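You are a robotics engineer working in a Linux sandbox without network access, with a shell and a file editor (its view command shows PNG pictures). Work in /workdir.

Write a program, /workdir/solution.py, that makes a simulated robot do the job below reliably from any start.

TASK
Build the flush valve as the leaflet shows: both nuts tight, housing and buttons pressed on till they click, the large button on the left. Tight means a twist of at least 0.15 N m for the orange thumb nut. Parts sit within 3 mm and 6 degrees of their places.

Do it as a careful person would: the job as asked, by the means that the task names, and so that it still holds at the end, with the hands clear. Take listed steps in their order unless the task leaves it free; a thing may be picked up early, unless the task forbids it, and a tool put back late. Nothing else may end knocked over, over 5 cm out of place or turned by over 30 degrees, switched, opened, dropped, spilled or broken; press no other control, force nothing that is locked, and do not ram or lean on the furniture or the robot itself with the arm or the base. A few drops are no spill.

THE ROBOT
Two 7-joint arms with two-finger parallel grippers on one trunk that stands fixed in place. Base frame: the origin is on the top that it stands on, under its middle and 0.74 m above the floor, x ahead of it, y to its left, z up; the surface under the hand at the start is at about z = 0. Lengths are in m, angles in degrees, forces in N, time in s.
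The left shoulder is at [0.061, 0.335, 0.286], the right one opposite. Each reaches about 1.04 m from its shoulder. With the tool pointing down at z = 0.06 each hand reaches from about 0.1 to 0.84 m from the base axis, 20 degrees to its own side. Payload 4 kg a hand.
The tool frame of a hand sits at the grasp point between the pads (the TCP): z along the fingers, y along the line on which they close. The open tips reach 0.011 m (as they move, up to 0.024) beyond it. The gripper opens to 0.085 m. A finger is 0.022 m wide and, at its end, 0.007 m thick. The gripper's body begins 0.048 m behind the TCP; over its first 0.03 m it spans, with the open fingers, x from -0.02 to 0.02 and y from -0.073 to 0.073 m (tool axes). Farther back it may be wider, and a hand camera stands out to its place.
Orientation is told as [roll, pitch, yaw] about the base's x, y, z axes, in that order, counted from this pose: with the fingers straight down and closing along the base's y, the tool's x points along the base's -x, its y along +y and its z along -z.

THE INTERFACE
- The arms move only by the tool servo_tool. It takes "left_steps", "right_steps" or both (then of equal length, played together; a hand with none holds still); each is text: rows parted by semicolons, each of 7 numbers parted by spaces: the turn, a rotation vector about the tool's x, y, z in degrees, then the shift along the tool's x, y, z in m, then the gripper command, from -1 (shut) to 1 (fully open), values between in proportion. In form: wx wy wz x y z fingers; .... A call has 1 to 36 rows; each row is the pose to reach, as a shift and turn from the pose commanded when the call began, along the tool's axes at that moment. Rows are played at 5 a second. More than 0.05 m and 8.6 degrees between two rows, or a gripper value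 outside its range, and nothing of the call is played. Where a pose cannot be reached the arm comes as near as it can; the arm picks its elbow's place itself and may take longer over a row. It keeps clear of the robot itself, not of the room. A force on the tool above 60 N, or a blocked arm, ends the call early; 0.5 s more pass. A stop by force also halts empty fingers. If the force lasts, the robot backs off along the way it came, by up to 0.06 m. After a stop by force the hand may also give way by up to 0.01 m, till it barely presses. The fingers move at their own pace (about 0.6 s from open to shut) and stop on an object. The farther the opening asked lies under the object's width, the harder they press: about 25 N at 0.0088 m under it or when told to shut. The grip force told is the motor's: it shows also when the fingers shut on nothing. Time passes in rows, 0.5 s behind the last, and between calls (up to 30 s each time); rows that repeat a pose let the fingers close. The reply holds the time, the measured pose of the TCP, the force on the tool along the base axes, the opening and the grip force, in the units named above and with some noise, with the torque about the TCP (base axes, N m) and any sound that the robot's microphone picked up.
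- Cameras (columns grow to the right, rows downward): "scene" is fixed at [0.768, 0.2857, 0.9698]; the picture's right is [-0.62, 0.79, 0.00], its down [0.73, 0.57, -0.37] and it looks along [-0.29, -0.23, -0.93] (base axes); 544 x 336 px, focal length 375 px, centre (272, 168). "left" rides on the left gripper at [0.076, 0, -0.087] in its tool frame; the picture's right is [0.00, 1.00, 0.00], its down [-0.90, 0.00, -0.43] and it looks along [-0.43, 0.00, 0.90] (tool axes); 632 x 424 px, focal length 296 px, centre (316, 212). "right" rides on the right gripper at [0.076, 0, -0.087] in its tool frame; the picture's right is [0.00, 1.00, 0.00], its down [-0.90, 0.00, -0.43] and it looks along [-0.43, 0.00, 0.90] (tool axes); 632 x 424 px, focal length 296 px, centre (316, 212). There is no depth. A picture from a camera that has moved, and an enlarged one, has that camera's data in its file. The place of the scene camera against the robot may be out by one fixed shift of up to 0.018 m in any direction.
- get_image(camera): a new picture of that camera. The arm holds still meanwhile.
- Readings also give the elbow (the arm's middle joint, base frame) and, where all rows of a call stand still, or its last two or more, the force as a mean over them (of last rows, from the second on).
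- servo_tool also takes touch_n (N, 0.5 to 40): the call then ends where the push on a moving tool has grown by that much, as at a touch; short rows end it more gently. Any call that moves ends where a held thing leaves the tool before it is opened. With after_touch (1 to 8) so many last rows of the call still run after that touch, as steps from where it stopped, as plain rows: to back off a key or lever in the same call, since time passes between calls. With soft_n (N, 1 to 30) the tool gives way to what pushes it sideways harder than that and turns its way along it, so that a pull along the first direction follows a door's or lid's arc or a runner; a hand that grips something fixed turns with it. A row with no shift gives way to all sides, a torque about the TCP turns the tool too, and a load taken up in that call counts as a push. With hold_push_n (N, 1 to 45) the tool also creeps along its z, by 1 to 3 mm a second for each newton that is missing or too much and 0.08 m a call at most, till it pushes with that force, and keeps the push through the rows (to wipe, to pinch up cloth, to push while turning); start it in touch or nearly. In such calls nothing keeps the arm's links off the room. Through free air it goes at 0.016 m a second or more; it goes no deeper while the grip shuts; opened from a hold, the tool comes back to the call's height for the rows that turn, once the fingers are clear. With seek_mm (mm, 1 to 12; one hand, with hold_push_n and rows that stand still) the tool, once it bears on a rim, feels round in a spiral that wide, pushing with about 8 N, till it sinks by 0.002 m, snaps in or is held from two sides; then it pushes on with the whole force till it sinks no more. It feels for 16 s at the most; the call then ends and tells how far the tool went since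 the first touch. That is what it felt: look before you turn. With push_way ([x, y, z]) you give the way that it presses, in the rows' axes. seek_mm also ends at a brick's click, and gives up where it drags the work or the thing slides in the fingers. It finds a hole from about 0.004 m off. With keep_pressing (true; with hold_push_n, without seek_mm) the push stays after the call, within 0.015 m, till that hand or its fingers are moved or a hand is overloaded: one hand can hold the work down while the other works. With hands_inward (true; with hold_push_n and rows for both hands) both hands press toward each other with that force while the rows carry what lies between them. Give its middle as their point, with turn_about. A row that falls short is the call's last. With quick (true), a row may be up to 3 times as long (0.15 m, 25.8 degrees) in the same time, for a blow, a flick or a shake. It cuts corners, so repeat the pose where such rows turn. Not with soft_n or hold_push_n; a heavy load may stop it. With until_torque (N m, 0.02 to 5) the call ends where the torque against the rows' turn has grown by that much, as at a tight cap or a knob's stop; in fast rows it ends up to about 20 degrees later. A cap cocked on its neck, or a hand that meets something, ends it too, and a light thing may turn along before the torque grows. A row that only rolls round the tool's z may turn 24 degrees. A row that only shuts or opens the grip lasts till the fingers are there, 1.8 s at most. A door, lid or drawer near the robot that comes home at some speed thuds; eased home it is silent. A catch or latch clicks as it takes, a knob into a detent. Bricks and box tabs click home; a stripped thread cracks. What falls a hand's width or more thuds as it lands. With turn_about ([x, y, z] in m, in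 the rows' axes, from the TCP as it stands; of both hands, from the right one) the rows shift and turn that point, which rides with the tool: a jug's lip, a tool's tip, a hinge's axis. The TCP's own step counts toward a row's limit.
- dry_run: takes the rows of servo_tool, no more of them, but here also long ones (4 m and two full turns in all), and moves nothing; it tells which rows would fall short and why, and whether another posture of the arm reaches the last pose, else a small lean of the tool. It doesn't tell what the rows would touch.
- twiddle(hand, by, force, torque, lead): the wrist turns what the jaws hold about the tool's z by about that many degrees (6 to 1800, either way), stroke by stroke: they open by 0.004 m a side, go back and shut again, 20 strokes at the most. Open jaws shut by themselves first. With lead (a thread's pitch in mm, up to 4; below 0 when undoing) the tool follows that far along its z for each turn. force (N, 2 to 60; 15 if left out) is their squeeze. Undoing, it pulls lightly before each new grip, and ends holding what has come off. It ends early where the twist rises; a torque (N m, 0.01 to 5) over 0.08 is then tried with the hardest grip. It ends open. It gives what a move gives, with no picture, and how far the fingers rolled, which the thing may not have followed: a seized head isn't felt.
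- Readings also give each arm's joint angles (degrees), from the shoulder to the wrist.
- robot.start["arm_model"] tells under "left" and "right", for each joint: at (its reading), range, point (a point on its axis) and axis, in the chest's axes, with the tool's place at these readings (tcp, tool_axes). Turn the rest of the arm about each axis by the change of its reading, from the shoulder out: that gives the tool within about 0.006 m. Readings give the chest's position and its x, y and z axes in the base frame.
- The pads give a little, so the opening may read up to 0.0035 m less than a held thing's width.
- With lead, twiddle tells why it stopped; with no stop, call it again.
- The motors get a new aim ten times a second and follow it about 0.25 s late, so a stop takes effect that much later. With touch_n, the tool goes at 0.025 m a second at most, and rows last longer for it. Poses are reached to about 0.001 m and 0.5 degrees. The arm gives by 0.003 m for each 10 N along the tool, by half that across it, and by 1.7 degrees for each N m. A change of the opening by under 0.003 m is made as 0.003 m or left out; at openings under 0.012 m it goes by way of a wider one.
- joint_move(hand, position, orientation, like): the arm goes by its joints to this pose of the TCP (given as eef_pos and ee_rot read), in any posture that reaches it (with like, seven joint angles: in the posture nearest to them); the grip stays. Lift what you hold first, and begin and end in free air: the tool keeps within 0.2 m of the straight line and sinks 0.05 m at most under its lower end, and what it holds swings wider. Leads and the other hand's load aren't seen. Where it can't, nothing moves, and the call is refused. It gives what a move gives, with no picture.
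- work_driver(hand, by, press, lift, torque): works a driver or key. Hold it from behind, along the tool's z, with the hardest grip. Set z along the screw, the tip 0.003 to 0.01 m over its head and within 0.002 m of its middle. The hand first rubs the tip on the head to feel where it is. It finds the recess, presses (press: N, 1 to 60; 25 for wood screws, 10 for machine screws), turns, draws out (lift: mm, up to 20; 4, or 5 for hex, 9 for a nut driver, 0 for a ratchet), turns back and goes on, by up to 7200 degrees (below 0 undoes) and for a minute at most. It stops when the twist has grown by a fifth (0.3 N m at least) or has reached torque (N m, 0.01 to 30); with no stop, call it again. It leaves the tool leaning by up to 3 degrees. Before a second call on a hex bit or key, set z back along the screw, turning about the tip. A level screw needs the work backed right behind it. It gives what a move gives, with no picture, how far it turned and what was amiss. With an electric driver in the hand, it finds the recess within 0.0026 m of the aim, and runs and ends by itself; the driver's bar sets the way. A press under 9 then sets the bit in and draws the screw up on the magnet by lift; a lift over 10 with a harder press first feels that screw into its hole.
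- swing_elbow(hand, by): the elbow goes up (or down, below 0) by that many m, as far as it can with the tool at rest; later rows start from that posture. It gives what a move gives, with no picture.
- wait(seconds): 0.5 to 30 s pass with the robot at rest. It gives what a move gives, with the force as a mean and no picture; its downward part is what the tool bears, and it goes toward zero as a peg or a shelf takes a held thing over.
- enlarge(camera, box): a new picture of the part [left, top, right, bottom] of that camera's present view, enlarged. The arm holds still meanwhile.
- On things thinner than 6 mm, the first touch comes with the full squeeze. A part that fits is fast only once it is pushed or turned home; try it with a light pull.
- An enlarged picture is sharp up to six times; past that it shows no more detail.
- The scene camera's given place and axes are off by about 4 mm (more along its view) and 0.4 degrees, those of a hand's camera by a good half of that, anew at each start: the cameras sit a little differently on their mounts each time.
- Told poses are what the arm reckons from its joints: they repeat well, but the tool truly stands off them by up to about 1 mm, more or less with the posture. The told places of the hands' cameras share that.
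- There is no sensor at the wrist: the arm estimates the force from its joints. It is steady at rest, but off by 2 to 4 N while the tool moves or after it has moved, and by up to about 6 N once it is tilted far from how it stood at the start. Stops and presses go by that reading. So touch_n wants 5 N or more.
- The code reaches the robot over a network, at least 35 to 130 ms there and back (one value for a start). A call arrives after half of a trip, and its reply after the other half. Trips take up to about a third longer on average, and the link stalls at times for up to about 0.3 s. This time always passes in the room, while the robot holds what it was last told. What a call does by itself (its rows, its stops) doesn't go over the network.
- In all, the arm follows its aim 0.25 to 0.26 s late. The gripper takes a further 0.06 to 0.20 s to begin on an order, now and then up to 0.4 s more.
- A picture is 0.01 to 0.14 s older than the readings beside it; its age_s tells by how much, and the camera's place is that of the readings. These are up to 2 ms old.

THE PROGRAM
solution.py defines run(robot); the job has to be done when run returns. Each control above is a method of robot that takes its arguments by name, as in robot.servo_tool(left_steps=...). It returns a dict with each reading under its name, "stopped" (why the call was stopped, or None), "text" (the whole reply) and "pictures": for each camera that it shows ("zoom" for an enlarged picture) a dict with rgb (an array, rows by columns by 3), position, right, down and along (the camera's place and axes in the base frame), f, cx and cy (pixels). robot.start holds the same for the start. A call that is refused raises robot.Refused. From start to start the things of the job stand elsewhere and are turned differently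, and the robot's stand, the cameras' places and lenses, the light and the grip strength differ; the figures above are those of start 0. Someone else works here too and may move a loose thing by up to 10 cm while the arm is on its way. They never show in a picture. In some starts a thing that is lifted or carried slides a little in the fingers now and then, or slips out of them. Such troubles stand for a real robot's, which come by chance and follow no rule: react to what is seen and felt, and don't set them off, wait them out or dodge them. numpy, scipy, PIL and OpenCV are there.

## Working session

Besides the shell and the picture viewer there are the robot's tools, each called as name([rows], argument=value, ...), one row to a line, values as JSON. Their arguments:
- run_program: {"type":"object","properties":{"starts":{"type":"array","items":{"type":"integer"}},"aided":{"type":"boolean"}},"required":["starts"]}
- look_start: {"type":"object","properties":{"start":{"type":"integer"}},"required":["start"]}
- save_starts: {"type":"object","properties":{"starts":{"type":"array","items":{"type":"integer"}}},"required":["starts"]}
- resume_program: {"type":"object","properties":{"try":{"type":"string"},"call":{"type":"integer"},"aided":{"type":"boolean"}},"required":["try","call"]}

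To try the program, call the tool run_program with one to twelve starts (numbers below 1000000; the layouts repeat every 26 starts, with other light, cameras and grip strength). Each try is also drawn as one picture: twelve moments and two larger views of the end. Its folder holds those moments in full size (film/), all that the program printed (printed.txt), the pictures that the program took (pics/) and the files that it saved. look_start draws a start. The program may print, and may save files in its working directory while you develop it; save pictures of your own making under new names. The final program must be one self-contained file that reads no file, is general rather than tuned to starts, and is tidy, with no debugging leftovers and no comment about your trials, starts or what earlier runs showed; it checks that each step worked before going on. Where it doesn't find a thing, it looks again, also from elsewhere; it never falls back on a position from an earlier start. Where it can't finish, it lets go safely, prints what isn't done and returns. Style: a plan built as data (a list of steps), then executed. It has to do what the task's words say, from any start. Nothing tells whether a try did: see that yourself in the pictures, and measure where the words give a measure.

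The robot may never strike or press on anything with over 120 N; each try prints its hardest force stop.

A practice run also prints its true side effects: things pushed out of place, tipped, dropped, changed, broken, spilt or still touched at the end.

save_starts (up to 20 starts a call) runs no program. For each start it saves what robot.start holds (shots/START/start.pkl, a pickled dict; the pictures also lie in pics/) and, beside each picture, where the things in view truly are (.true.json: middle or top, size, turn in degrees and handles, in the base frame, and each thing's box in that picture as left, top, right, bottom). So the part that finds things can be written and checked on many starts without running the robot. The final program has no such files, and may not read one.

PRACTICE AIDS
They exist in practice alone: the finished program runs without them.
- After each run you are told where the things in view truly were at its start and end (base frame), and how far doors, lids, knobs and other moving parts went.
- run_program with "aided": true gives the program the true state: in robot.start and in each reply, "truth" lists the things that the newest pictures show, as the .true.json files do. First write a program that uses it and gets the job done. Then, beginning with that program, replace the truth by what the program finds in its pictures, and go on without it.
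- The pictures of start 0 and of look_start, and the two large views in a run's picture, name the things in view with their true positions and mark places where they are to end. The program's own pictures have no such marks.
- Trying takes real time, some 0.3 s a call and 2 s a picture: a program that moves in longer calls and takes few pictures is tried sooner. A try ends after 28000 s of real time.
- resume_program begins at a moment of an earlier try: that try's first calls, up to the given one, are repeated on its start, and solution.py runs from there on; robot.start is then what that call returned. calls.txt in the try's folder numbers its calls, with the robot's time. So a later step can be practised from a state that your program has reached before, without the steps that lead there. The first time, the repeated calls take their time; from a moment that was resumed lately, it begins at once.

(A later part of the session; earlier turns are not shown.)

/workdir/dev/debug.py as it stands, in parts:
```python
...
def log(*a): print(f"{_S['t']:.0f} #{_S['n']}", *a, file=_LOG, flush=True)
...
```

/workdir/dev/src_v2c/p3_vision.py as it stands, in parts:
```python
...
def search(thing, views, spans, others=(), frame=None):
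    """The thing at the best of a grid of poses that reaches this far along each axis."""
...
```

run_program(starts=[102,103,104,105,106,107,108,109], aided=true)

```text
start 102: the program ran to its end; ended at 1686 s after 902 calls; force stops 0; side effects: none; picture: runs/035_start102/film.png
truly, at the start (base frame, m): red valve seal middle [0.545, -0.18, 0.022], turned 90.0 degrees; grey overflow tube middle [0.375, -0.18, 0.085], turned 90.0 degrees; large blue float middle [0.46, -0.18, 0.025], turned 90.0 degrees; small green float middle [0.55, 0.105, 0.022], turned 90.0 degrees; yellow guide bridge middle [0.505, -0.297, 0.022], turned 180.0 degrees; black top bridge middle [0.505, 0.24, 0.03], turned -180.0 degrees; white spacer sleeve middle [0.375, -0.26, 0.04], turned 90.0 degrees; white spacer sleeve middle [0.375, -0.325, 0.04], turned 90.0 degrees; orange thumb nut middle [0.475, 0.1, 0.018], turned 90.0 degrees; orange thumb nut middle [0.475, 0.162, 0.018], turned 90.0 degrees; white button housing middle [0.38, 0.115, 0.024], turned 90.0 degrees; large chrome button middle [0.375, 0.193, 0.021], turned 90.0 degrees; small chrome button middle [0.375, 0.251, 0.021], turned 90.0 degrees; valve seat middle [0.46, -0.035, 0.099], turned 90.0 degrees; valve leaflet middle [0.191, -0.057, 0.133], turned 92.0 degrees; flush valve kit board middle [0.46, -0.035, 0.012], turned 90.0 degrees
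truly, at the end (base frame, m): red valve seal middle [0.459, -0.035, 0.054], turned 30.0 degrees; grey overflow tube middle [0.461, -0.035, 0.114], turned 135.0 degrees; large blue float middle [0.46, -0.036, 0.076], turned 91.0 degrees; small green float middle [0.46, -0.035, 0.118], turned 38.0 degrees; yellow guide bridge middle [0.459, -0.035, 0.102], turned 90.0 degrees; black top bridge middle [0.46, -0.035, 0.178], turned 90.0 degrees; white spacer sleeve middle [0.46, -0.09, 0.136], turned 150.0 degrees; orange thumb nut middle [0.46, 0.021, 0.182], turned -136.0 degrees; white button housing middle [0.38, 0.115, 0.024], turned 90.0 degrees; large chrome button middle [0.375, 0.193, 0.021], turned 90.0 degrees; small chrome button middle [0.375, 0.251, 0.021], turned 90.0 degrees; orange towel middle [0.258, 0.42, 0.023], its own corners [[0.282, 0.464, 0.003], [0.149, 0.535, 0.011], [0.145, 0.469, 0.025], [0.395, 0.408, 0.003]], 26% lying open; teal work t-shirt middle [0.239, -0.494, 0.046], its own corners (two of the hem, then the upper outer ends) [[0.196, -0.592, 0.002], [0.215, -0.56, 0.001], [0.279, -0.59, 0.031], [0.264, -0.59, 0.004]], the middle of its top edge [0.261, -0.435, 0.079], 12% lying open; bathroom cleaner spray middle [0.387, -0.772, 0.25], turned -8.0 degrees; sanitiser spray middle [0.258, -0.781, 0.25], turned -5.0 degrees
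Trying again: dropped for practice.
Trying again: dropped for practice.
Trying again: the thumb nut is not where it was.
Trying again: the thumb nut is not where it was.
Trying again: the thumb nut is not where it was.
Trying again: the thumb nut is not where it was.
Trying again: the thumb nut is not where it was.
Trying again: the thumb nut is not where it was.
Trying again: the thumb nut is not where it was.
Trying again: the thumb nut is not where it was.
Trying again: the thumb nut is not where it was.
Trying again: the thumb nut is not where it was.
Trying again: the thumb nut is not where it was.
Trying again: the thumb nut is not where it was.
Trying again: the thumb nut is not where it was.
Stopped: the thumb nut could not be fitted. Not fitted: thumb nut, button housing, large button, small button.

start 103: the program ran to its end; ended at 3075 s after 1510 calls; force stops 0; side effects: none; picture: runs/035_start103/film.png
truly, at the start (base frame, m): red valve seal middle [0.545, -0.18, 0.022], turned 90.0 degrees; grey overflow tube middle [0.375, -0.18, 0.085], turned 90.0 degrees; large blue float middle [0.46, -0.18, 0.025], turned 90.0 degrees; small green float middle [0.55, 0.105, 0.022], turned 90.0 degrees; yellow guide bridge middle [0.505, -0.297, 0.022], turned 180.0 degrees; black top bridge middle [0.505, 0.24, 0.03], turned 180.0 degrees; white spacer sleeve middle [0.375, -0.26, 0.04], turned 90.0 degrees; white spacer sleeve middle [0.375, -0.325, 0.04], turned 90.0 degrees; orange thumb nut middle [0.475, 0.1, 0.018], turned 90.0 degrees; orange thumb nut middle [0.475, 0.162, 0.018], turned 90.0 degrees; white button housing middle [0.38, 0.115, 0.024], turned 90.0 degrees; large chrome button middle [0.375, 0.193,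 0.021], turned 90.0 degrees; small chrome button middle [0.375, 0.251, 0.021], turned 90.0 degrees; valve seat middle [0.46, -0.035, 0.099], turned 90.0 degrees; flush valve kit board middle [0.46, -0.035, 0.012], turned 90.0 degrees; valve leaflet middle [0.188, 0.048, 0.133], turned 94.0 degrees
truly, at the end (base frame, m): red valve seal middle [0.46, -0.035, 0.054], turned 61.0 degrees; grey overflow tube middle [0.46, -0.035, 0.114], turned 135.0 degrees; large blue float middle [0.46, -0.035, 0.076], turned 91.0 degrees; small green float middle [0.459, -0.035, 0.118], turned 142.0 degrees; yellow guide bridge middle [0.46, -0.034, 0.102], turned -90.0 degrees; black top bridge middle [0.46, -0.035, 0.178], turned 91.0 degrees; white spacer sleeve middle [0.461, -0.091, 0.136], turned 147.0 degrees; white spacer sleeve middle [0.46, 0.021, 0.136], turned 143.0 degrees; orange thumb nut middle [0.46, -0.09, 0.182], turned -175.0 degrees; orange thumb nut middle [0.46, 0.022, 0.182], turned -169.0 degrees; white button housing middle [0.46, -0.035, 0.188], turned 90.0 degrees; large chrome button middle [0.401, 0.14, 0.022], turned 0.0 degrees; small chrome button middle [0.375, 0.251, 0.021], turned 90.0 degrees; orange towel middle [0.258, 0.419, 0.023], its own corners [[0.282, 0.464, 0.003], [0.149, 0.535, 0.011], [0.145, 0.469, 0.025], [0.395, 0.408, 0.003]], 26% lying open; teal work t-shirt middle [0.239, -0.494, 0.046], its own corners (two of the hem, then the upper outer ends) [[0.196, -0.592, 0.002], [0.214, -0.56, 0.001], [0.279, -0.59, 0.031], [0.264, -0.59, 0.004]], the middle of its top edge [0.261, -0.435, 0.079], 12% lying open; bathroom cleaner spray middle [0.387, -0.772, 0.25], turned -8.0 degrees
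Trying again: dropped for practice.
Trying again: dropped for practice.
Trying again: the part slipped out of the fingers.
Trying again: the fingers did not close on the top bridge.
Trying again: dropped for practice.
Trying again: the thumb nut is not where it was.
Trying again: the thumb nut has to be stood up first.
Trying again: the thumb nut has to be stood up first.
Trying again: the thumb nut has to be stood up first.
Trying again: the thumb nut has to be stood up first.
Trying again: dropped for practice.
Trying again: dropped for practice.
Trying again: the large button does not click.
Trying again: the left arm did not get where it was sent: it fell short.
Trying again: the large button has to be stood up first.
Trying again: the large button has to be stood up first.
Trying again: the large button is not where it was.
Stopped: the large button was not found. Not fitted: large button, small button.

start 104: the program ran to its end; ended at 1508 s after 827 calls; force stops 0; side effects: none; picture: runs/035_start104/film.png
truly, at the start (base frame, m): red valve seal middle [0.545, -0.08, 0.022], turned 90.0 degrees; grey overflow tube middle [0.375, -0.08, 0.085], turned 90.0 degrees; large blue float middle [0.46, -0.08, 0.025], turned 90.0 degrees; small green float middle [0.55, 0.205, 0.022], turned 90.0 degrees; yellow guide bridge middle [0.505, -0.197, 0.022], turned 180.0 degrees; black top bridge middle [0.505, 0.34, 0.03], turned -180.0 degrees; white spacer sleeve middle [0.375, -0.16, 0.04], turned 90.0 degrees; white spacer sleeve middle [0.375, -0.225, 0.04], turned 90.0 degrees; orange thumb nut middle [0.475, 0.2, 0.018], turned 90.0 degrees; orange thumb nut middle [0.475, 0.262, 0.018], turned 90.0 degrees; white button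 housing middle [0.38, 0.215, 0.024], turned 90.0 degrees; large chrome button middle [0.375, 0.293, 0.021], turned 90.0 degrees; small chrome button middle [0.375, 0.351, 0.021], turned 90.0 degrees; valve seat middle [0.46, 0.065, 0.099], turned 90.0 degrees; valve leaflet middle [0.163, 0.008, 0.133], turned 92.0 degrees; flush valve kit board middle [0.46, 0.065, 0.012], turned 90.0 degrees
truly, at the end (base frame, m): large blue float middle [0.46, 0.065, 0.076], turned 90.0 degrees; small green float middle [0.461, 0.065, 0.118], turned 38.0 degrees; yellow guide bridge middle [0.46, 0.066, 0.102], turned 91.0 degrees; black top bridge middle [0.461, 0.065, 0.178], turned -90.0 degrees; white spacer sleeve middle [0.46, 0.121, 0.136], turned 150.0 degrees; orange thumb nut middle [0.46, 0.121, 0.182], turned -131.0 degrees; orange thumb nut middle [0.46, 0.009, 0.182], turned -143.0 degrees; white button housing middle [0.461, 0.065, 0.188], turned 91.0 degrees; large chrome button middle [0.461, 0.052, 0.206], turned 90.0 degrees; small chrome button middle [0.46, 0.081, 0.206], turned -169.0 degrees; bathroom cleaner spray middle [0.387, -0.672, 0.25], turned -8.0 degrees; sanitiser spray middle [0.258, -0.681, 0.25], turned -5.0 degrees; teal work t-shirt middle [0.239, -0.394, 0.046], its own corners (two of the hem, then the upper outer ends) [[0.196, -0.492, 0.002], [0.215, -0.46, 0.001], [0.279, -0.49, 0.031], [0.264, -0.49, 0.004]], the middle of its top edge [0.261, -0.335, 0.079], 12% lying open; floor cleaner spray middle [0.394, -0.766, 0.25], turned -5.0 degrees; orange towel middle [0.258, 0.52, 0.023], its own corners [[0.282, 0.564, 0.003], [0.149, 0.635, 0.011], [0.145, 0.569, 0.025], [0.395, 0.508, 0.003]], 26% lying open; degreaser spray middle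 [0.264, -0.776, 0.25], turned 0.0 degrees
Trying again: dropped for practice.
Trying again: the thumb nut is not where it was.
Trying again: dropped for practice.
Trying again: the thumb nut has to be stood up first.
Trying again: the thumb nut has to be stood up first.
Trying again: dropped for practice.
Trying again: dropped for practice.
The valve is built.

start 105: the program ran to its end; ended at 1495 s after 803 calls; force stops 0; side effects: none; picture: runs/035_start105/film.png
truly, at the start (base frame, m): red valve seal middle [0.545, -0.18, 0.022], turned 90.0 degrees; grey overflow tube middle [0.375, -0.18, 0.085], turned 90.0 degrees; large blue float middle [0.46, -0.18, 0.025], turned 90.0 degrees; small green float middle [0.55, 0.105, 0.022], turned 90.0 degrees; yellow guide bridge middle [0.505, -0.297, 0.022], turned 180.0 degrees; black top bridge middle [0.505, 0.24, 0.03], turned 180.0 degrees; white spacer sleeve middle [0.375, -0.26, 0.04], turned 90.0 degrees; white spacer sleeve middle [0.375, -0.325, 0.04], turned 90.0 degrees; orange thumb nut middle [0.475, 0.1, 0.018], turned 90.0 degrees; orange thumb nut middle [0.475, 0.162, 0.018], turned 90.0 degrees; white button housing middle [0.38, 0.115, 0.024], turned 90.0 degrees; large chrome button middle [0.375, 0.193, 0.021], turned 90.0 degrees; small chrome button middle [0.375, 0.251, 0.021], turned 90.0 degrees; valve seat middle [0.46, -0.035, 0.099], turned 90.0 degrees; flush valve kit board middle [0.46, -0.035, 0.012], turned 90.0 degrees; valve leaflet middle [0.178, 0.03, 0.133], turned 86.0 degrees
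truly, at the end (base frame, m): red valve seal middle [0.459, -0.035, 0.054], turned 29.0 degrees; grey overflow tube middle [0.46, -0.034, 0.114], turned 44.0 degrees; large blue float middle [0.459, -0.034, 0.076], turned 89.0 degrees; small green float middle [0.459, -0.034, 0.118], turned 142.0 degrees; yellow guide bridge middle [0.459, -0.034, 0.102], turned 89.0 degrees; black top bridge middle [0.46, -0.035, 0.178], turned -90.0 degrees; white spacer sleeve middle [0.46, -0.091, 0.136], turned 30.0 degrees; white spacer sleeve middle [0.46, 0.021, 0.136], turned 150.0 degrees; orange thumb nut middle [0.46, 0.021, 0.182], turned -132.0 degrees; orange thumb nut middle [0.459, -0.091, 0.182], turned -87.0 degrees; white button housing middle [0.46, -0.035, 0.188], turned 89.0 degrees; large chrome button middle [0.46, -0.047, 0.206], turned 90.0 degrees; small chrome button middle [0.461, -0.018, 0.206], turned -178.0 degrees; orange towel middle [0.258, 0.419, 0.023], its own corners [[0.282, 0.464, 0.003], [0.149, 0.535, 0.011], [0.145, 0.469, 0.025], [0.395, 0.408, 0.003]], 26% lying open; teal work t-shirt middle [0.239, -0.494, 0.046], its own corners (two of the hem, then the upper outer ends) [[0.196, -0.592, 0.002], [0.214, -0.56, 0.001], [0.279, -0.59, 0.031], [0.264, -0.59, 0.004]], the middle of its top edge [0.261, -0.435, 0.079], 12% lying open; bathroom cleaner spray middle [0.387, -0.772, 0.25], turned -8.0 degrees
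Trying again: dropped for practice.
Trying again: dropped for practice.
Trying again: the button housing has to be stood up first.
Trying again: the button housing has to be stood up first.
Trying again: dropped for practice.
Trying again: dropped for practice.
The valve is built.

start 106: the program ran to its end; ended at 1675 s after 907 calls; force stops 0; side effects: none; picture: runs/035_start106/film.png
truly, at the start (base frame, m): red valve seal middle [0.545, -0.18, 0.022], turned 90.0 degrees; grey overflow tube middle [0.375, -0.18, 0.085], turned 90.0 degrees; large blue float middle [0.46, -0.18, 0.025], turned 90.0 degrees; small green float middle [0.55, 0.105, 0.022], turned 90.0 degrees; yellow guide bridge middle [0.505, -0.297, 0.022], turned 180.0 degrees; black top bridge middle [0.505, 0.24, 0.03], turned 180.0 degrees; white spacer sleeve middle [0.375, -0.26, 0.04], turned 90.0 degrees; white spacer sleeve middle [0.375, -0.325, 0.04], turned 90.0 degrees; orange thumb nut middle [0.475, 0.1, 0.018], turned 90.0 degrees; orange thumb nut middle [0.475, 0.162, 0.018], turned 90.0 degrees; white button housing middle [0.38, 0.115, 0.024], turned 90.0 degrees; large chrome button middle [0.375, 0.193, 0.021], turned 90.0 degrees; small chrome button middle [0.375, 0.251, 0.021], turned 90.0 degrees; valve seat middle [0.46, -0.035, 0.099], turned 90.0 degrees; valve leaflet middle [0.194, -0.033, 0.133], turned 88.0 degrees; flush valve kit board middle [0.46, -0.035, 0.012], turned 90.0 degrees
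truly, at the end (base frame, m): grey overflow tube middle [0.461, -0.034, 0.114], turned 48.0 degrees; large blue float middle [0.462, -0.034, 0.076], turned 91.0 degrees; small green float middle [0.462, -0.034, 0.118], turned 37.0 degrees; yellow guide bridge middle [0.462, -0.034, 0.102], turned -90.0 degrees; black top bridge middle [0.461, -0.035, 0.178], turned -91.0 degrees; white spacer sleeve middle [0.461, -0.09, 0.136], turned 37.0 degrees; white spacer sleeve middle [0.461, 0.021, 0.136], turned 143.0 degrees; orange thumb nut middle [0.461, 0.021, 0.182], turned 39.0 degrees; orange thumb nut middle [0.461, -0.091, 0.182], turned -84.0 degrees; white button housing middle [0.461, -0.035, 0.188], turned 89.0 degrees; large chrome button middle [0.461, -0.047, 0.206], turned 89.0 degrees; small chrome button middle [0.461, -0.018, 0.206], turned 172.0 degrees; orange towel middle [0.258, 0.419, 0.023], its own corners [[0.282, 0.464, 0.003], [0.149, 0.535, 0.011], [0.145, 0.469, 0.025], [0.395, 0.408, 0.003]], 26% lying open; teal work t-shirt middle [0.239, -0.494, 0.046], its own corners (two of the hem, then the upper outer ends) [[0.196, -0.592, 0.002], [0.214, -0.56, 0.001], [0.279, -0.59, 0.031], [0.264, -0.59, 0.004]], the middle of its top edge [0.261, -0.435, 0.079], 12% lying open; bathroom cleaner spray middle [0.387, -0.772, 0.25], turned -8.0 degrees; sanitiser spray middle [0.258, -0.781, 0.25], turned -5.0 degrees
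Trying again: dropped for practice.
Trying again: dropped for practice.
Trying again: the thumb nut has to be stood up first.
Trying again: the thumb nut has to be stood up first.
Trying again: the thumb nut is not where it was.
Trying again: the thumb nut has to be stood up first.
Trying again: the thumb nut has to be stood up first.
Trying again: the thumb nut has to be stood up first.
Trying again: dropped for practice.
Trying again: dropped for practice.
The valve is built.

start 107: the program ran to its end; ended at 2014 s after 1133 calls; force stops 0; side effects: none; picture: runs/035_start107/film.png
truly, at the start (base frame, m): red valve seal middle [0.545, -0.18, 0.022], turned 90.0 degrees; grey overflow tube middle [0.375, -0.18, 0.085], turned 90.0 degrees; large blue float middle [0.46, -0.18, 0.025], turned 90.0 degrees; small green float middle [0.55, 0.105, 0.022], turned 90.0 degrees; yellow guide bridge middle [0.505, -0.297, 0.022], turned 180.0 degrees; black top bridge middle [0.505, 0.24, 0.03], turned -180.0 degrees; white spacer sleeve middle [0.375, -0.26, 0.04], turned 90.0 degrees; white spacer sleeve middle [0.375, -0.325, 0.04], turned 90.0 degrees; orange thumb nut middle [0.475, 0.1, 0.018], turned 90.0 degrees; orange thumb nut middle [0.475, 0.162, 0.018], turned 90.0 degrees; white button housing middle [0.38, 0.115, 0.024], turned 90.0 degrees; large chrome button middle [0.375, 0.193, 0.021], turned 90.0 degrees; small chrome button middle [0.375, 0.251, 0.021], turned 90.0 degrees; valve seat middle [0.46, -0.035, 0.099], turned 90.0 degrees; flush valve kit board middle [0.46, -0.035, 0.012], turned 90.0 degrees; valve leaflet middle [0.179, -0.043, 0.133], turned 95.0 degrees
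truly, at the end (base frame, m): red valve seal middle [0.459, -0.034, 0.054], turned 59.0 degrees; grey overflow tube middle [0.46, -0.035, 0.114], turned 45.0 degrees; large blue float middle [0.46, -0.035, 0.076], turned 90.0 degrees; small green float middle [0.459, -0.035, 0.118], turned 143.0 degrees; yellow guide bridge middle [0.459, -0.035, 0.102], turned -90.0 degrees; black top bridge middle [0.459, -0.035, 0.178], turned -90.0 degrees; white spacer sleeve middle [0.459, -0.091, 0.136], turned 30.0 degrees; white spacer sleeve middle [0.459, 0.022, 0.136], turned 38.0 degrees; orange thumb nut middle [0.46, 0.022, 0.182], turned 161.0 degrees; orange thumb nut middle [0.459, -0.189, 0.018], turned 102.0 degrees; white button housing middle [0.38, 0.115, 0.024], turned 90.0 degrees; large chrome button middle [0.375, 0.193, 0.021], turned 90.0 degrees; small chrome button middle [0.375, 0.251, 0.021], turned 90.0 degrees; orange towel middle [0.258, 0.42, 0.023], its own corners [[0.282, 0.464, 0.003], [0.149, 0.535, 0.011], [0.145, 0.469, 0.025], [0.395, 0.408, 0.003]], 26% lying open; teal work t-shirt middle [0.239, -0.494, 0.046], its own corners (two of the hem, then the upper outer ends) [[0.196, -0.592, 0.002], [0.215, -0.56, 0.001], [0.279, -0.59, 0.031], [0.264, -0.59, 0.004]], the middle of its top edge [0.261, -0.435, 0.079], 12% lying open; bathroom cleaner spray middle [0.387, -0.772, 0.25], turned -8.0 degrees
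Trying again: dropped for practice.
Trying again: the fingers did not close on the seal.
Trying again: the part slipped out of the fingers.
Trying again: the fingers did not close on the seal.
Trying again: the fingers met something at the seal.
Trying again: the fingers met something at the seal.
Trying again: the fingers met something at the seal.
Trying again: the fingers did not close on the seal.
Trying again: the fingers did not close on the seal.
Trying again: dropped for practice.
Trying again: dropped for practice.
Trying again: dropped for practice.
Trying again: the thumb nut has to be stood up first.
Trying again: the thumb nut has to be stood up first.
Trying again: the thumb nut is not where it was.
Trying again: the thumb nut has to be stood up first.
Trying again: the thumb nut has to be stood up first.
Trying again: the thumb nut has to be stood up first.
Trying again: the thumb nut has to be stood up first.
Trying again: the thumb nut is not where it was.
Trying again: the thumb nut is not where it was.
Trying again: the thumb nut has to be stood up first.
Trying again: the thumb nut has to be stood up first.
Trying again: the thumb nut has to be stood up first.
Trying again: the thumb nut has to be stood up first.
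Stopped: the thumb nut could not be fitted. Not fitted: thumb nut, button housing, large button, small button.

start 108: the program ran to its end; ended at 2376 s after 1384 calls; force stops 0; side effects: none; picture: runs/035_start108/film.png
truly, at the start (base frame, m): red valve seal middle [0.545, -0.08, 0.022], turned 90.0 degrees; grey overflow tube middle [0.375, -0.08, 0.085], turned 90.0 degrees; large blue float middle [0.46, -0.08, 0.025], turned 90.0 degrees; small green float middle [0.55, 0.205, 0.022], turned 90.0 degrees; yellow guide bridge middle [0.505, -0.197, 0.022], turned 180.0 degrees; black top bridge middle [0.505, 0.34, 0.03], turned 180.0 degrees; white spacer sleeve middle [0.375, -0.16, 0.04], turned 90.0 degrees; white spacer sleeve middle [0.375, -0.225, 0.04], turned 90.0 degrees; orange thumb nut middle [0.475, 0.2, 0.018], turned 90.0 degrees; orange thumb nut middle [0.475, 0.262, 0.018], turned 90.0 degrees; white button housing middle [0.38, 0.215, 0.024], turned 90.0 degrees; large chrome button middle [0.375, 0.293, 0.021], turned 90.0 degrees; small chrome button middle [0.375, 0.351, 0.021], turned 90.0 degrees; valve seat middle [0.46, 0.065, 0.099], turned 90.0 degrees; flush valve kit board middle [0.46, 0.065, 0.012], turned 90.0 degrees; valve leaflet middle [0.167, -0.023, 0.133], turned 92.0 degrees
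truly, at the end (base frame, m): grey overflow tube middle [0.46, 0.065, 0.114], turned 45.0 degrees; large blue float middle [0.46, 0.065, 0.076], turned 90.0 degrees; small green float middle [0.461, 0.065, 0.118], turned 38.0 degrees; yellow guide bridge middle [0.461, 0.065, 0.102], turned 90.0 degrees; black top bridge middle [0.46, 0.064, 0.178], turned -90.0 degrees; white spacer sleeve middle [0.46, 0.009, 0.136], turned 150.0 degrees; white spacer sleeve middle [0.46, 0.121, 0.136], turned -127.0 degrees; orange thumb nut middle [0.46, 0.121, 0.182], turned 109.0 degrees; orange thumb nut middle [0.489, 0.216, 0.018], turned -75.0 degrees; white button housing middle [0.38, 0.215, 0.024], turned 90.0 degrees; large chrome button middle [0.375, 0.293, 0.021], turned 90.0 degrees; small chrome button middle [0.375, 0.351, 0.021], turned 90.0 degrees; bathroom cleaner spray middle [0.387, -0.672, 0.25], turned -8.0 degrees; sanitiser spray middle [0.258, -0.681, 0.25], turned -5.0 degrees; teal work t-shirt middle [0.239, -0.394, 0.046], its own corners (two of the hem, then the upper outer ends) [[0.196, -0.492, 0.002], [0.214, -0.46, 0.001], [0.279, -0.49, 0.031], [0.264, -0.49, 0.004]], the middle of its top edge [0.261, -0.335, 0.079], 12% lying open; floor cleaner spray middle [0.394, -0.767, 0.25], turned -5.0 degrees
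Trying again: dropped for practice.
Trying again: the spacer sleeve has to be stood up first.
Trying again: the spacer sleeve has to be stood up first.
Trying again: dropped for practice.
Trying again: dropped for practice.
Trying again: the left arm did not get where it was sent: it fell short.
Trying again: the left arm did not get where it was sent: it fell short.
Trying again: dropped for practice.
Trying again: the thumb nut has to be stood up first.
Trying again: the thumb nut has to be stood up first.
Trying again: the thumb nut has to be stood up first.
Trying again: dropped for practice.
Trying again: the left arm did not get where it was sent: it fell short.
Trying again: the left arm did not get where it was sent: it fell short.
Trying again: the left arm did not get where it was sent: it fell short.
Trying again: the left arm did not get where it was sent: it fell short.
Trying again: the left arm did not get where it was sent: it fell short.
Trying again: the left arm did not get where it was sent: it fell short.
Trying again: the left arm did not get where it was sent: it fell short.
Trying again: the left arm did not get where it was sent: it fell short.
Trying again: the left arm did not get where it was sent: it fell short.
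Trying again: the left arm did not get where it was sent: it fell short.
Trying again: the left arm did not get where it was sent: it fell short.
Trying again: the left arm did not get where it was sent: it fell short.
Trying again: the left arm did not get where it was sent: it fell short.
Stopped: the thumb nut could not be fitted. Not fitted: thumb nut, button housing, large button, small button.

start 109: the program ran to its end; ended at 1649 s after 866 calls; force stops 0; side effects: none; picture: runs/035_start109/film.png
truly, at the start (base frame, m): red valve seal middle [0.545, -0.18, 0.022], turned 90.0 degrees; grey overflow tube middle [0.375, -0.18, 0.085], turned 90.0 degrees; large blue float middle [0.46, -0.18, 0.025], turned 90.0 degrees; small green float middle [0.55, 0.105, 0.022], turned 90.0 degrees; yellow guide bridge middle [0.505, -0.297, 0.022], turned 180.0 degrees; black top bridge middle [0.505, 0.24, 0.03], turned 180.0 degrees; white spacer sleeve middle [0.375, -0.26, 0.04], turned 90.0 degrees; white spacer sleeve middle [0.375, -0.325, 0.04], turned 90.0 degrees; orange thumb nut middle [0.475, 0.1, 0.018], turned 90.0 degrees; orange thumb nut middle [0.475, 0.162, 0.018], turned 90.0 degrees; white button housing middle [0.38, 0.115, 0.024], turned 90.0 degrees; large chrome button middle [0.375, 0.193, 0.021], turned 90.0 degrees; small chrome button middle [0.375, 0.251, 0.021], turned 90.0 degrees; valve seat middle [0.46, -0.035, 0.099], turned 90.0 degrees; flush valve kit board middle [0.46, -0.035, 0.012], turned 90.0 degrees; valve leaflet middle [0.178, 0.056, 0.133], turned 94.0 degrees
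truly, at the end (base frame, m): red valve seal middle [0.46, -0.035, 0.054], turned -83.0 degrees; grey overflow tube middle [0.461, -0.035, 0.114], turned -60.0 degrees; large blue float middle [0.462, -0.035, 0.076], turned 90.0 degrees; small green float middle [0.461, -0.036, 0.118], turned 37.0 degrees; yellow guide bridge middle [0.46, -0.034, 0.102], turned 90.0 degrees; black top bridge middle [0.46, -0.035, 0.178], turned -90.0 degrees; white spacer sleeve middle [0.46, -0.091, 0.136], turned 30.0 degrees; orange thumb nut middle [0.46, 0.021, 0.182], turned -123.0 degrees; orange thumb nut middle [0.46, -0.091, 0.182], turned -73.0 degrees; white button housing middle [0.46, -0.035, 0.188], turned 89.0 degrees; large chrome button middle [0.46, -0.047, 0.206], turned 77.0 degrees; small chrome button middle [0.46, -0.018, 0.206], turned 0.0 degrees; orange towel middle [0.258, 0.419, 0.023], its own corners [[0.282, 0.464, 0.003], [0.149, 0.535, 0.011], [0.145, 0.469, 0.025], [0.395, 0.408, 0.003]], 26% lying open; teal work t-shirt middle [0.239, -0.494, 0.046], its own corners (two of the hem, then the upper outer ends) [[0.196, -0.592, 0.002], [0.214, -0.56, 0.001], [0.279, -0.59, 0.031], [0.264, -0.59, 0.004]], the middle of its top edge [0.261, -0.435, 0.079], 12% lying open; bathroom cleaner spray middle [0.387, -0.772, 0.25], turned -8.0 degrees; sanitiser spray middle [0.258, -0.781, 0.25], turned -5.0 degrees
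Trying again: the part slipped out of the fingers.
Trying again: the part slipped out of the fingers.
Trying again: the fingers did not close on the seal.
Trying again: the fingers did not close on the seal.
Trying again: dropped for practice.
Trying again: the overflow tube has to be stood up first.
Trying again: the overflow tube has to be stood up first.
Trying again: dropped for practice.
The valve is built.
```

```bash
cd /workdir; grep -n "fell short" runs/035_start108/log.txt | head; grep " left " runs/035_start108/all.txt | sed 's/left se [-0-9. ]*\[/se [/; s/F \[[^]]*\]//; s/  */ /g' | grep -n "row" | head -20 | cut -c1-220
```

```text
224:837 #544   ! line_up ShortFall('the left arm did not get where it was sent: it fell short')
225:837 #544   ! fit ShortFall('the left arm did not get where it was sent: it fell short')
226:839 #545   ! lay_down ShortFall('the left arm did not get where it was sent: it fell short')
365:1525 #876   ! line_up ShortFall('the left arm did not get where it was sent: it fell short')
366:1525 #876   ! fit ShortFall('the left arm did not get where it was sent: it fell short')
381:1594 #917   ! line_up ShortFall('the left arm did not get where it was sent: it fell short')
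382:1594 #917   ! fit ShortFall('the left arm did not get where it was sent: it fell short')
396:1665 #958   ! line_up ShortFall('the left arm did not get where it was sent: it fell short')
397:1665 #958   ! fit ShortFall('the left arm did not get where it was sent: it fell short')
412:1734 #1000   ! line_up ShortFall('the left arm did not get where it was sent: it fell short')
1:3 left sw [409. 357.2 311.2] [0. 0. 0.2] w 85.3 J [113. -13. 108. 100. 13. 76. 172.] E [108. 406. 697.] : row 1
5:8 left sw [483.9 99.9 349.7] [ -0.2 -0.1 179.8] w 85.3 J [175. -32. 122. 70. 27. 92. -48.] E [278. 336. 646.] : row 1
8:12 left sw [455.5 143.4 285.2] [-0.2 0.1 90. ] w 85.3 J [170. -24. 132. 89. 18. 75. 50.] E [224. 344. 673.] : row 1
11:16 left sw [479.9 67.4 285.1] [ 0. -0.1 -179.9] w 85.3 J [176. -39. 115. 77. 35. 85. -58.] E [319. 336. 618.] : row 1
12:17 se [473.6 44. 285.4] [ 0.6 -0.1 -149.4] w 85.3 J [ 175. -55. 87. 76. 56. 100. -106.] E [401. 347. 533.] : row 5 (row 5: joint 1 at its end (1 is at the shoulder); short by 0.009 m and 7.0 degrees)
14:20 left sw [473.4 43.7 285.8] [ 0.5 0. -149.5] w 85.3 J [ 175. -48. 98. 76. 47. 93. -100.] E [368. 342. 573.] : row 1
17:24 left sw [458.8 189.4 265.8] [ -0.1 0. -90.2] w 85.3 J [ 167. -21. 139. 94. 15. 70. -121.] E [208. 348. 680.] : row 1
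20:28 left sw [453.2 354.9 265.6] [ 0. 0.2 -180. ] w 85.3 J [137. -18. 133. 100. 14. 69. -8.] E [163. 403. 688.] : row 1
23:32 left sw [453.5 215.3 265.4] [ -0.1 0. -179.9] w 85.3 J [165. -19. 143. 96. 12. 69. -26.] E [190. 347. 686.] : row 1
27:395 left sw [472.3 205.6 264.6] [ -0.1 0. -180. ] w 60.4 J [164. -23. 137. 93. 16. 71. -30.] E [218. 359. 675.] : row 1
29:397 left sw [548.8 204.9 265.2] [ -0.1 0. -180. ] w 60.4 J [174. -31. 150. 77. 15. 76. -24.] E [272. 335. 649.] : row 1
39:410 left sw [548.5 204.9 236.5] [ -0.1 0. -180. ] w 44.0 J [170. -34. 142. 81. 21. 72. -29.] E [288. 355. 639.] : row 1
43:414 left sw [497.9 175.1 264.1] [ -0.1 0.2 160.3] w 58.0 J [173. -26. 145. 86. 16. 72. -11.] E [241. 334. 666.] : row 1
46:418 left sw [572.5 180.6 264.3] [ 0.3 0. 135. ] w 84.8 J [174. -36. 143. 70. 21. 80. 16.] E [307. 339. 627.] : row 1
49:422 left sw [493.5 211.8 264.6] [ -0.1 0. 172.5] w 84.8 J [166. -25. 140. 89. 16. 72. -20.] E [231. 356. 670.] : row 1
52:426 left sw [578.5 221.1 264.5] [ 0. -0.2 -150. ] w 84.8 J [174. -34. 153. 71. 15. 78. -50.] E [293. 335. 637.] : row 1
55:430 left sw [472.2 205.3 264.6] [ 0. 0. -179.9] w 60.0 J [174. -20. 152. 92. 10. 70. -23.] E [204. 328. 682.] : row 1
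57:432 left sw [548.4 205.4 264.8] [ 0. 0. -179.9] w 60.0 J [170. -32. 144. 78. 19. 76. -27.] E [278. 350. 646.] : row 1
67:445 left sw [548. 205.2 236.7] [ 0. 0. 179.7] w 44.0 J [174. -32. 150. 81. 16. 71. -25.] E [280. 337. 645.] : row 1
70:449 left sw [414.2 124.2 236.2] [ -0.1 -0.1 127.8] w 44.0 J [171. -24. 130. 100. 20. 66. 5.] E [225. 339. 673.] : row 1
```

```bash
cd /workdir; f(){ sed 's/ se [-0-9. ]*\[/ se [/; s/F \[[^]]*\]//; s/  */ /g' | cut -c1-170; }; head -8 runs/035_start108/all.txt | f; for s in 102 103 104 105 106 107 108 109; do python3 - $s <<'E'
import re,sys,numpy as np
for h in ('left','right'):
    J=[];sw=0
    for l in open(f'/workdir/runs/035_start{sys.argv[1]}/all.txt'):
        if l.split()[1]==h:
            J.append(np.array(re.search(r'J \[([^\]]*)\]',l)[1].split(),float)); sw+=l.split()[2]=='sw'
    J=np.array(J); print(sys.argv[1],h,len(J),'swings',sw,'first',J[0],'absmax',abs(J).max(0))
E
done
```

```text
1 right se [ 450.9 -391.1 333.8] [ -0.2 0. -165. ] w 85.3 J [ 1. 12. 13. 88. -3. 80. 27.] E [ 147. -334. 698.] 
2 right se [ 449.8 -420.3 339.9] [ -0.2 -0.1 179.9] w 85.3 J [-1. 12. 16. 87. -4. 82. 17.] E [ 151. -337. 697.] 
3 left sw [409. 357.2 311.2] [0. 0. 0.2] w 85.3 J [113. -13. 108. 100. 13. 76. 172.] E [108. 406. 697.] : row 1
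4 left se [474.9 131.2 345.3] [ 0.2 -0.2 158.6] w 85.3 J [169. -28. 123. 76. 23. 89. -22.] E [252. 352. 660.] 
5 left se [483.8 99.5 349.6] [ -0.2 -0.1 179.9] w 85.3 J [175. -32. 122. 70. 27. 92. -48.] E [278. 335. 646.] 
6 left se [483.9 99.9 349.7] [ -0.2 -0.1 179.8] w 85.3 J [175. -32. 122. 70. 27. 92. -48.] E [278. 336. 646.] 
8 left sw [483.9 99.9 349.7] [ -0.2 -0.1 179.8] w 85.3 J [175. -32. 122. 70. 27. 92. -48.] E [278. 336. 646.] : row 1
9 left se [455.4 143.8 285. ] [-0.3 0.2 89.7] w 85.3 J [157. -41. 95. 90. 42. 87. 27.] E [316. 427. 606.] 
102 left 221 swings 2 first [31. 22.  3. 71. -1. 87. -6.] absmax [ 59.  48.  59. 116.  39.  91. 173.]
102 right 442 swings 5 first [-11.  12.  -1.  87.   0.  82.  25.] absmax [ 75.  45.  51. 132.  34.  88. 129.]
103 left 633 swings 9 first [ -6.  23. -28.  87.  11.  72. 157.] absmax [ 86.  75.  69. 141. 104. 104. 173.]
103 right 484 swings 11 first [  4.  19. -29.  93.  10.  70. 145.] absmax [ 71.  66.  69. 133.  86. 112. 176.]
104 left 400 swings 3 first [-22.  16. -36.  89.   9.  78. 165.] absmax [ 61.  72.  72. 137.  83. 112. 176.]
104 right 233 swings 4 first [16. 11. 31. 90. -6. 80. 31.] absmax [ 72.  65.  59. 126.  70.  96. 147.]
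105 left 385 swings 1 first [ 21.  22. -10.  72.   4.  86.  -9.] absmax [ 60.  62.  60. 129.  74. 104. 173.]
105 right 232 swings 0 first [-14.  11.  -6.  88.   1.  80.  29.] absmax [ 52.  45.  33. 129.  19.  89. 134.]
106 left 329 swings 1 first [ -8.  11. -34.  88.   6.  84. 154.] absmax [ 60.  66.  49. 129.  86. 112. 176.]
106 right 372 swings 1 first [-21.  12. -14.  87.   3.  81.  28.] absmax [ 62.  71.  42. 130.  66. 114. 174.]
107 left 413 swings 7 first [ -7.  25. -33.  85.  14.  74. 153.] absmax [ 57.  68.  61. 116.  69. 114. 171.]
107 right 459 swings 6 first [-20.  15. -53.  86.  12.  85. 147.] absmax [ 54.  68.  53. 129.  70. 114. 147.]
108 left 842 swings 206 first [113. -13. 108. 100.  13.  76. 172.] absmax [176.  84. 167. 139.  96. 118. 172.]
108 right 275 swings 1 first [ 1. 12. 13. 88. -3. 80. 27.] absmax [ 65.  56.  37. 127.  70.  97. 148.]
109 left 301 swings 1 first [ 24.  23.  -6.  70.   2.  87. -15.] absmax [ 67.  64.  60. 129.  47. 110. 172.]
109 right 362 swings 5 first [-14.  12.  -7.  87.   1.  81.  28.] absmax [129.  64.  86. 143.  73. 113. 175.]
```

```bash
cd /workdir; cat > dev/story.sh <<'E'
# usage: story.sh run from_t to_t
awk -v a=$2 -v b=$3 '$1>=a && $1<=b' runs/$1/log.txt | grep -v "! fit\|! line_up\|lower \|  seat \|best \|see .*\(True\|False\) 0\.[0-3][0-9] at\|servo_tool 6 \|servo_tool 10 .*\] $" | sed 's/the force on the tool changed/touch/; s/truetilt/tt/; s/  */ /g; s/thumb nut/nut/; s/button housing/housing/' | cut -c1-130
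E
grep -n DROP runs/035_start102/log.txt runs/035_start107/log.txt runs/035_start103/log.txt; sh dev/story.sh 035_start102 700 1000 | grep -A40 DROP | head -40
```

```text
runs/035_start102/log.txt:168:501 #399 DROP thumb nut [436.5  66.3 237.2]
runs/035_start102/log.txt:212:777 #473 DROP thumb nut [409.6 -19.1 236.1]
runs/035_start107/log.txt:27:115 #66 DROP seal [ 526.9 -175.   240.7]
runs/035_start107/log.txt:241:766 #538 DROP top bridge [517.5 -59.4 234.1]
runs/035_start107/log.txt:287:955 #628 DROP thumb nut [475.4  99.8 236.8]
runs/035_start107/log.txt:331:1242 #704 DROP thumb nut [422.9  15.9 236.5]
runs/035_start103/log.txt:96:292 #225 DROP spacer sleeve [ 375.1 -260.4  200.2]
runs/035_start103/log.txt:165:486 #376 DROP top bridge [510.1 130.9 235.3]
runs/035_start103/log.txt:228:757 #502 DROP thumb nut [435.9  64.8 237.2]
runs/035_start103/log.txt:341:1320 #751 DROP thumb nut [ 394.9 -105.   237.4]
runs/035_start103/log.txt:410:1675 #887 DROP large button [374.7 192.5 219. ]
777 #473 DROP nut [409.6 -19.1 236.1]
780 #476 servo_tool [443.4 45.8 284.9] F [-1.5 1.2 1.3] {'heard': 'thud'} 
791 #487 examine nut NONE for [459.9 -90.7 182. ]
791 #487 inspect nut None
842 #505 examine nut NONE for [459.8 22. 192.7]
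881 #524 see nut True 0.41 at [ 292.5 -176.4 12.8] tilt 90.0 err [-175.5 -197.8 -169.2] tt 0
881 #524 see nut True 0.41 at [ 291. -140.9 12.8] tilt 90.0 err [-177. -162.3 -169.1] tt 0
881 #524 examine nut at [ 291.1 -141. 15.3] tilt 88.5 err [-176.9 -162.3 -166.5] tt 0 for [ 285.6 -143.2 11.8]
881 #524 HUNTED nut at [ 291.1 -141. 15.3] tilt 88.5 err [-176.9 -162.3 -166.5] tt 0
881 #524 chose [ 288.5 -145.1 34.5] room -85/45 yaw 182 tilt 48 lean 132 gap 1.7
894 #527 see nut False 0.49 at [ 291.3 -140.6 15.3] tilt 88.5 err [-176.7 -162. -166.5] tt 0
894 #527 ! take_hold Setback('the nut is not where it was')
920 #545 see nut True 0.40 at [ 291. -140.8 12.9] tilt 90.0 err [-177. -162.1 -169.1] tt 0
920 #545 examine nut at [ 291.1 -175.5 -0.4] tilt 83.3 err [-176.8 -196.9 -181.5] tt 0 for [ 286.7 -174. 12.9]
920 #545 HUNTED nut at [ 291.1 -175.5 -0.4] tilt 83.3 err [-176.8 -196.9 -181.5] tt 0
920 #545 chose [ 280.4 -176.1 15. ] room 76/119 yaw 183 tilt 7 lean 90 gap 1.8
936 #548 ! take_hold Setback('the nut is not where it was')
996 #575 see nut True 0.42 at [ 291.1 -141. 12.8] tilt 90.0 err [-176.9 -162.4 -169.2] tt 0
996 #575 examine nut at [ 291.1 -140.5 15.7] tilt 88.4 err [-176.9 -161.8 -166.1] tt 0 for [ 284.1 -138.8 11.8]
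996 #575 HUNTED nut at [ 291.1 -140.5 15.7] tilt 88.4 err [-176.9 -161.8 -166.1] tt 0
996 #575 chose [ 288.5 -144.6 34.9] room -85/45 yaw 181 tilt 48 lean 132 gap 2.2
```

View /workdir/runs/035_start102/film.png

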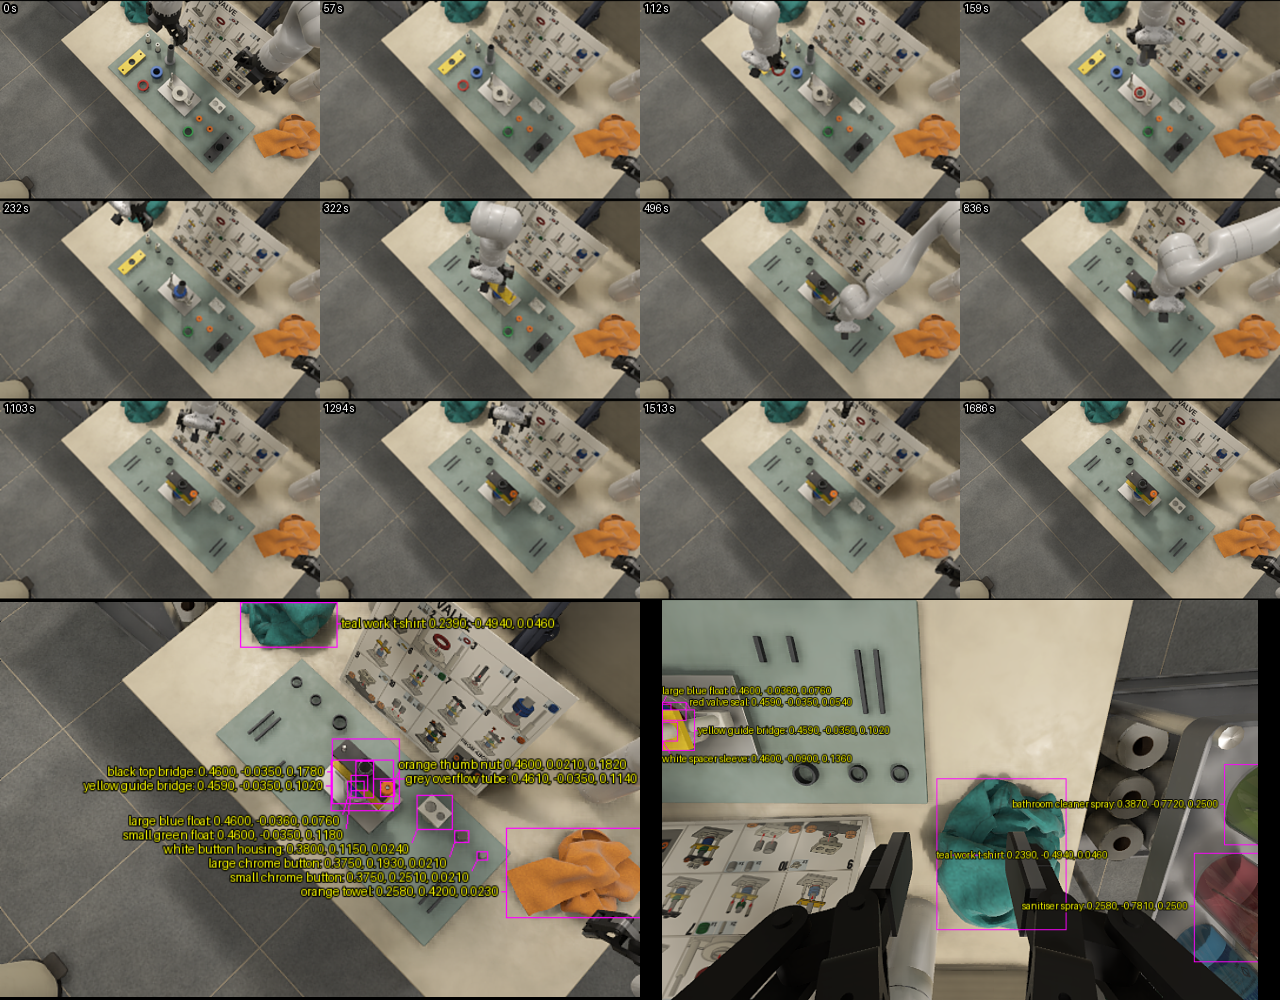

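```bash
cd /workdir; sh dev/story.sh 035_start103 1670 3100 | cut -c1-125 | head -70
```

```text
1671 #883 grip large button yaw 180 [ -0.2 0.3 -34.1]
1673 #886 load large button moved [0.2 0.7 0.2] 0.2 true [0.4 0.2 1. ] 0 w 24.1
1675 #887 DROP large button [374.7 192.5 219. ]
1684 #898 see large button True 0.59 at [413.4 176.8 10. ] tilt 0.0 err [-0.6 -0.2 -0. ] tt 180
1684 #898 see large button True 0.42 at [404. 176.4 15.3] tilt 30.0 err [-4.5 -0.5 3.8] tt 180
1684 #898 examine large button at [413.6 176.7 9.6] tilt 1.1 err [-0.6 -0.3 -0.4] tt 180 for [375.2 192.3 21. ]
1684 #898 chose [413.4 176.7 44.3] room 129/29 yaw 180 tilt 0 lean 0 gap 26.5
1695 #901 see large button True 0.80 at [413.3 176.5 10. ] tilt 0.0 err [-0.7 -0.5 0. ] tt 180
1698 #905 see large button True 0.74 at [413.7 176.6 10. ] tilt 0.0 err [-0.3 -0.4 0. ] tt 180
1701 #907 servo_tool 10 [413. 176.5 44.2] F [0. 1.1 0. ] 
1701 #909 see large button True 0.77 at [413.3 176.6 10. ] tilt 0.0 err [-0.7 -0.4 -0. ] tt 180
1703 #910 grip large button yaw -180 [ -0.2 -0.1 -34.4]
1705 #913 load large button moved [0.1 0.6 0.6] 0.2 true [-0.3 -0.2 1.1] 180 w 24.1
1712 #921 load large button moved [-0.4 0.8 0.6] 0.1 true [-0.7 -0.5 0.3] 180 w 24.1
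1714 #923 lined yaw 180 [460.3 -48.6] off [-0.2 0. ]
1715 #924 servo_tool 7 [459.6 -47.6 228.9] F [-1.7 0.8 0.4] 
1716 #925 servo_tool 16 [459.6 -47.8 228.8] F [-4.5 3.5 14.3] 
1717 #926 servo_tool 22 [459.6 -47.8 228.7] F [-6. 4.9 20.2] 
1718 #927 servo_tool 24 [459.7 -47.8 228.7] F [-6.6 5.6 23.2] 
1719 #928 servo_tool 28 [459.7 -47.9 228.7] F [-7.7 6.5 27.6] 
1722 #929 ! lay_down ShortFall('the left arm did not get where it was sent: it fell short')
1731 #933 LAID at [401. 140.5 43.5]
1743 #945 see large button True 0.67 at [400.5 139.4 10. ] tilt 0.0 err [-0.5 -0.6 -0. ] tt 180
1743 #945 see large button True 0.49 at [392.2 144.4 15.3] tilt 30.0 err [-4.1 1.6 3.8] tt 180
1743 #945 examine large button at [400.3 139.4 8.9] tilt 0.9 err [-0.6 -0.7 -1.1] tt 180 for [400.2 139.8 20.7]
1743 #945 chose [396.9 149.2 36.2] room 241/-97 yaw 110 tilt 47 lean 132 gap 15.4
1756 #948 see large button True 0.80 at [400.5 139.3 30.9] tilt 179.1 err [-0.6 -0.6 -1.1] tt 180
1763 #952 see large button True 0.76 at [401. 139.1 30.9] tilt 179.1 err [-0.1 -0.8 -1.1] tt 180
1766 #954 servo_tool 10 [397.4 148.8 36.3] F [-3. 0.3 0.1] 
1766 #956 see large button True 0.72 at [400.7 138.8 30.9] tilt 179.1 err [-0.4 -1.1 -1.1] tt 180
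1768 #957 grip large button yaw 109 [ -3.2 -0. -11.4]
1771 #960 load large button moved [-0.3 0.3 -0.2] 132.1 true [-2. 0.1 2.7] 178 w 24.5
1790 #969 LAID at [370.1 198.3 35.2]
1804 #981 examine large button at [369.3 199.2 21.7] tilt 90.3 err [-0.8 -0.8 -0.3] tt 90 for [369.9 214.4 24.3]
1804 #981 chose [369.2 214. 35.9] room 134/20 yaw 91 tilt 0 lean 90 gap 16.6
1817 #984 see large button True 0.59 at [369.5 199.2 21.7] tilt 90.3 err [-0.6 -0.8 -0.3] tt 90
1821 #988 see large button True 0.70 at [369.3 199.6 21.7] tilt 90.3 err [-0.8 -0.4 -0.3] tt 90
1824 #990 servo_tool 10 [369.8 214.5 36. ] F [-1.5 1.1 0.3] 
1825 #992 see large button True 0.73 at [369.4 199.4 21.7] tilt 90.3 err [-0.8 -0.6 -0.3] tt 90
1826 #993 grip large button yaw 91 [-15.1 0.9 -14.6]
1828 #996 load large button moved [-0.1 0.6 0.2] 90.0 true [-0. 0.7 0.1] 90 w 23.8
1838 #1001 LAID at [401.2 143.9 36.1]
1850 #1013 examine large button NONE for [400.7 139.7 21.7]
1881 #1031 see large button True 0.43 at [483.3 224.5 12. ] tilt 90.0 err [ 82.3 95.5 -10. ] tt 90
1881 #1031 see large button True 0.43 at [379.3 272.3 12. ] tilt 90.0 err [-21.9 143.3 -10. ] tt 90
1881 #1031 examine large button NONE for [479.1 234. 12. ]
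1897 #1040 examine large button NONE for [284.7 -67.6 12. ]
1914 #1049 examine large button NONE for [405.6 140.4 25.2]
1952 #1058 see large button True 0.75 at [464.4 -46.2 191. ] tilt 0.0 err [ 63.4 -186.2 180. ] tt 90
1952 #1058 see large button True 0.52 at [464.1 -33.5 193.2] tilt 30.0 err [ 63.2 -179. 180.8] tt 90
1952 #1058 see large button True 0.41 at [467.6 -25.9 188.2] tilt 30.0 err [ 64.4 -160.9 175.8] tt 90
1952 #1058 see large button True 0.41 at [450.6 -56.8 192.6] tilt 60.0 err [ 56.9 -190.6 176.1] tt 90
1952 #1058 see large button True 0.40 at [476.8 -27.2 214. ] tilt 90.0 err [ 75.7 -156.2 192. ] tt 90
1952 #1058 examine large button NONE for [417.6 -13.7 35. ]
1971 #1067 see large button True 0.42 at [486.7 223.4 12. ] tilt 90.0 err [ 86.1 94.3 -10. ] tt 90
1971 #1067 see large button True 0.40 at [533.1 223.3 12. ] tilt 90.0 err [131.8 94.3 -10. ] tt 90
1971 #1067 see large button True 0.44 at [506.7 224.3 12. ] tilt 90.0 err [105.9 95.3 -10. ] tt 90
1971 #1067 examine large button NONE for [527.5 230.6 33.2]
1988 #1076 see large button True 0.45 at [472.2 -89.2 19.6] tilt 60.0 err [ 62.3 -225.5 3.1] tt 90
1988 #1076 examine large button NONE for [500.3 -14.5 35. ]
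2025 #1094 examine large button NONE for [377.8 246.7 21. ]
2040 #1103 examine large button NONE for [266.4 142.5 11. ]
2054 #1112 examine large button NONE for [290.2 42.6 15.2]
2085 #1121 examine large button NONE for [458.4 42.1 35. ]
2101 #1130 examine large button NONE for [416.5 40.2 35. ]
2115 #1139 examine large button NONE for [499.6 44. 35. ]
2132 #1148 see large button True 0.41 at [532.7 223.6 12. ] tilt 90.0 err [131.9 94.6 -10. ] tt 90
2132 #1148 see large button True 0.45 at [521. 223.7 12. ] tilt 90.0 err [119.9 94.7 -10. ] tt 90
2132 #1148 see large button True 0.48 at [486.8 223.4 12. ] tilt 90.0 err [ 86.2 94.4 -10. ] tt 90
2170 #1157 examine large button NONE for [464.3 25.8 185. ]
```

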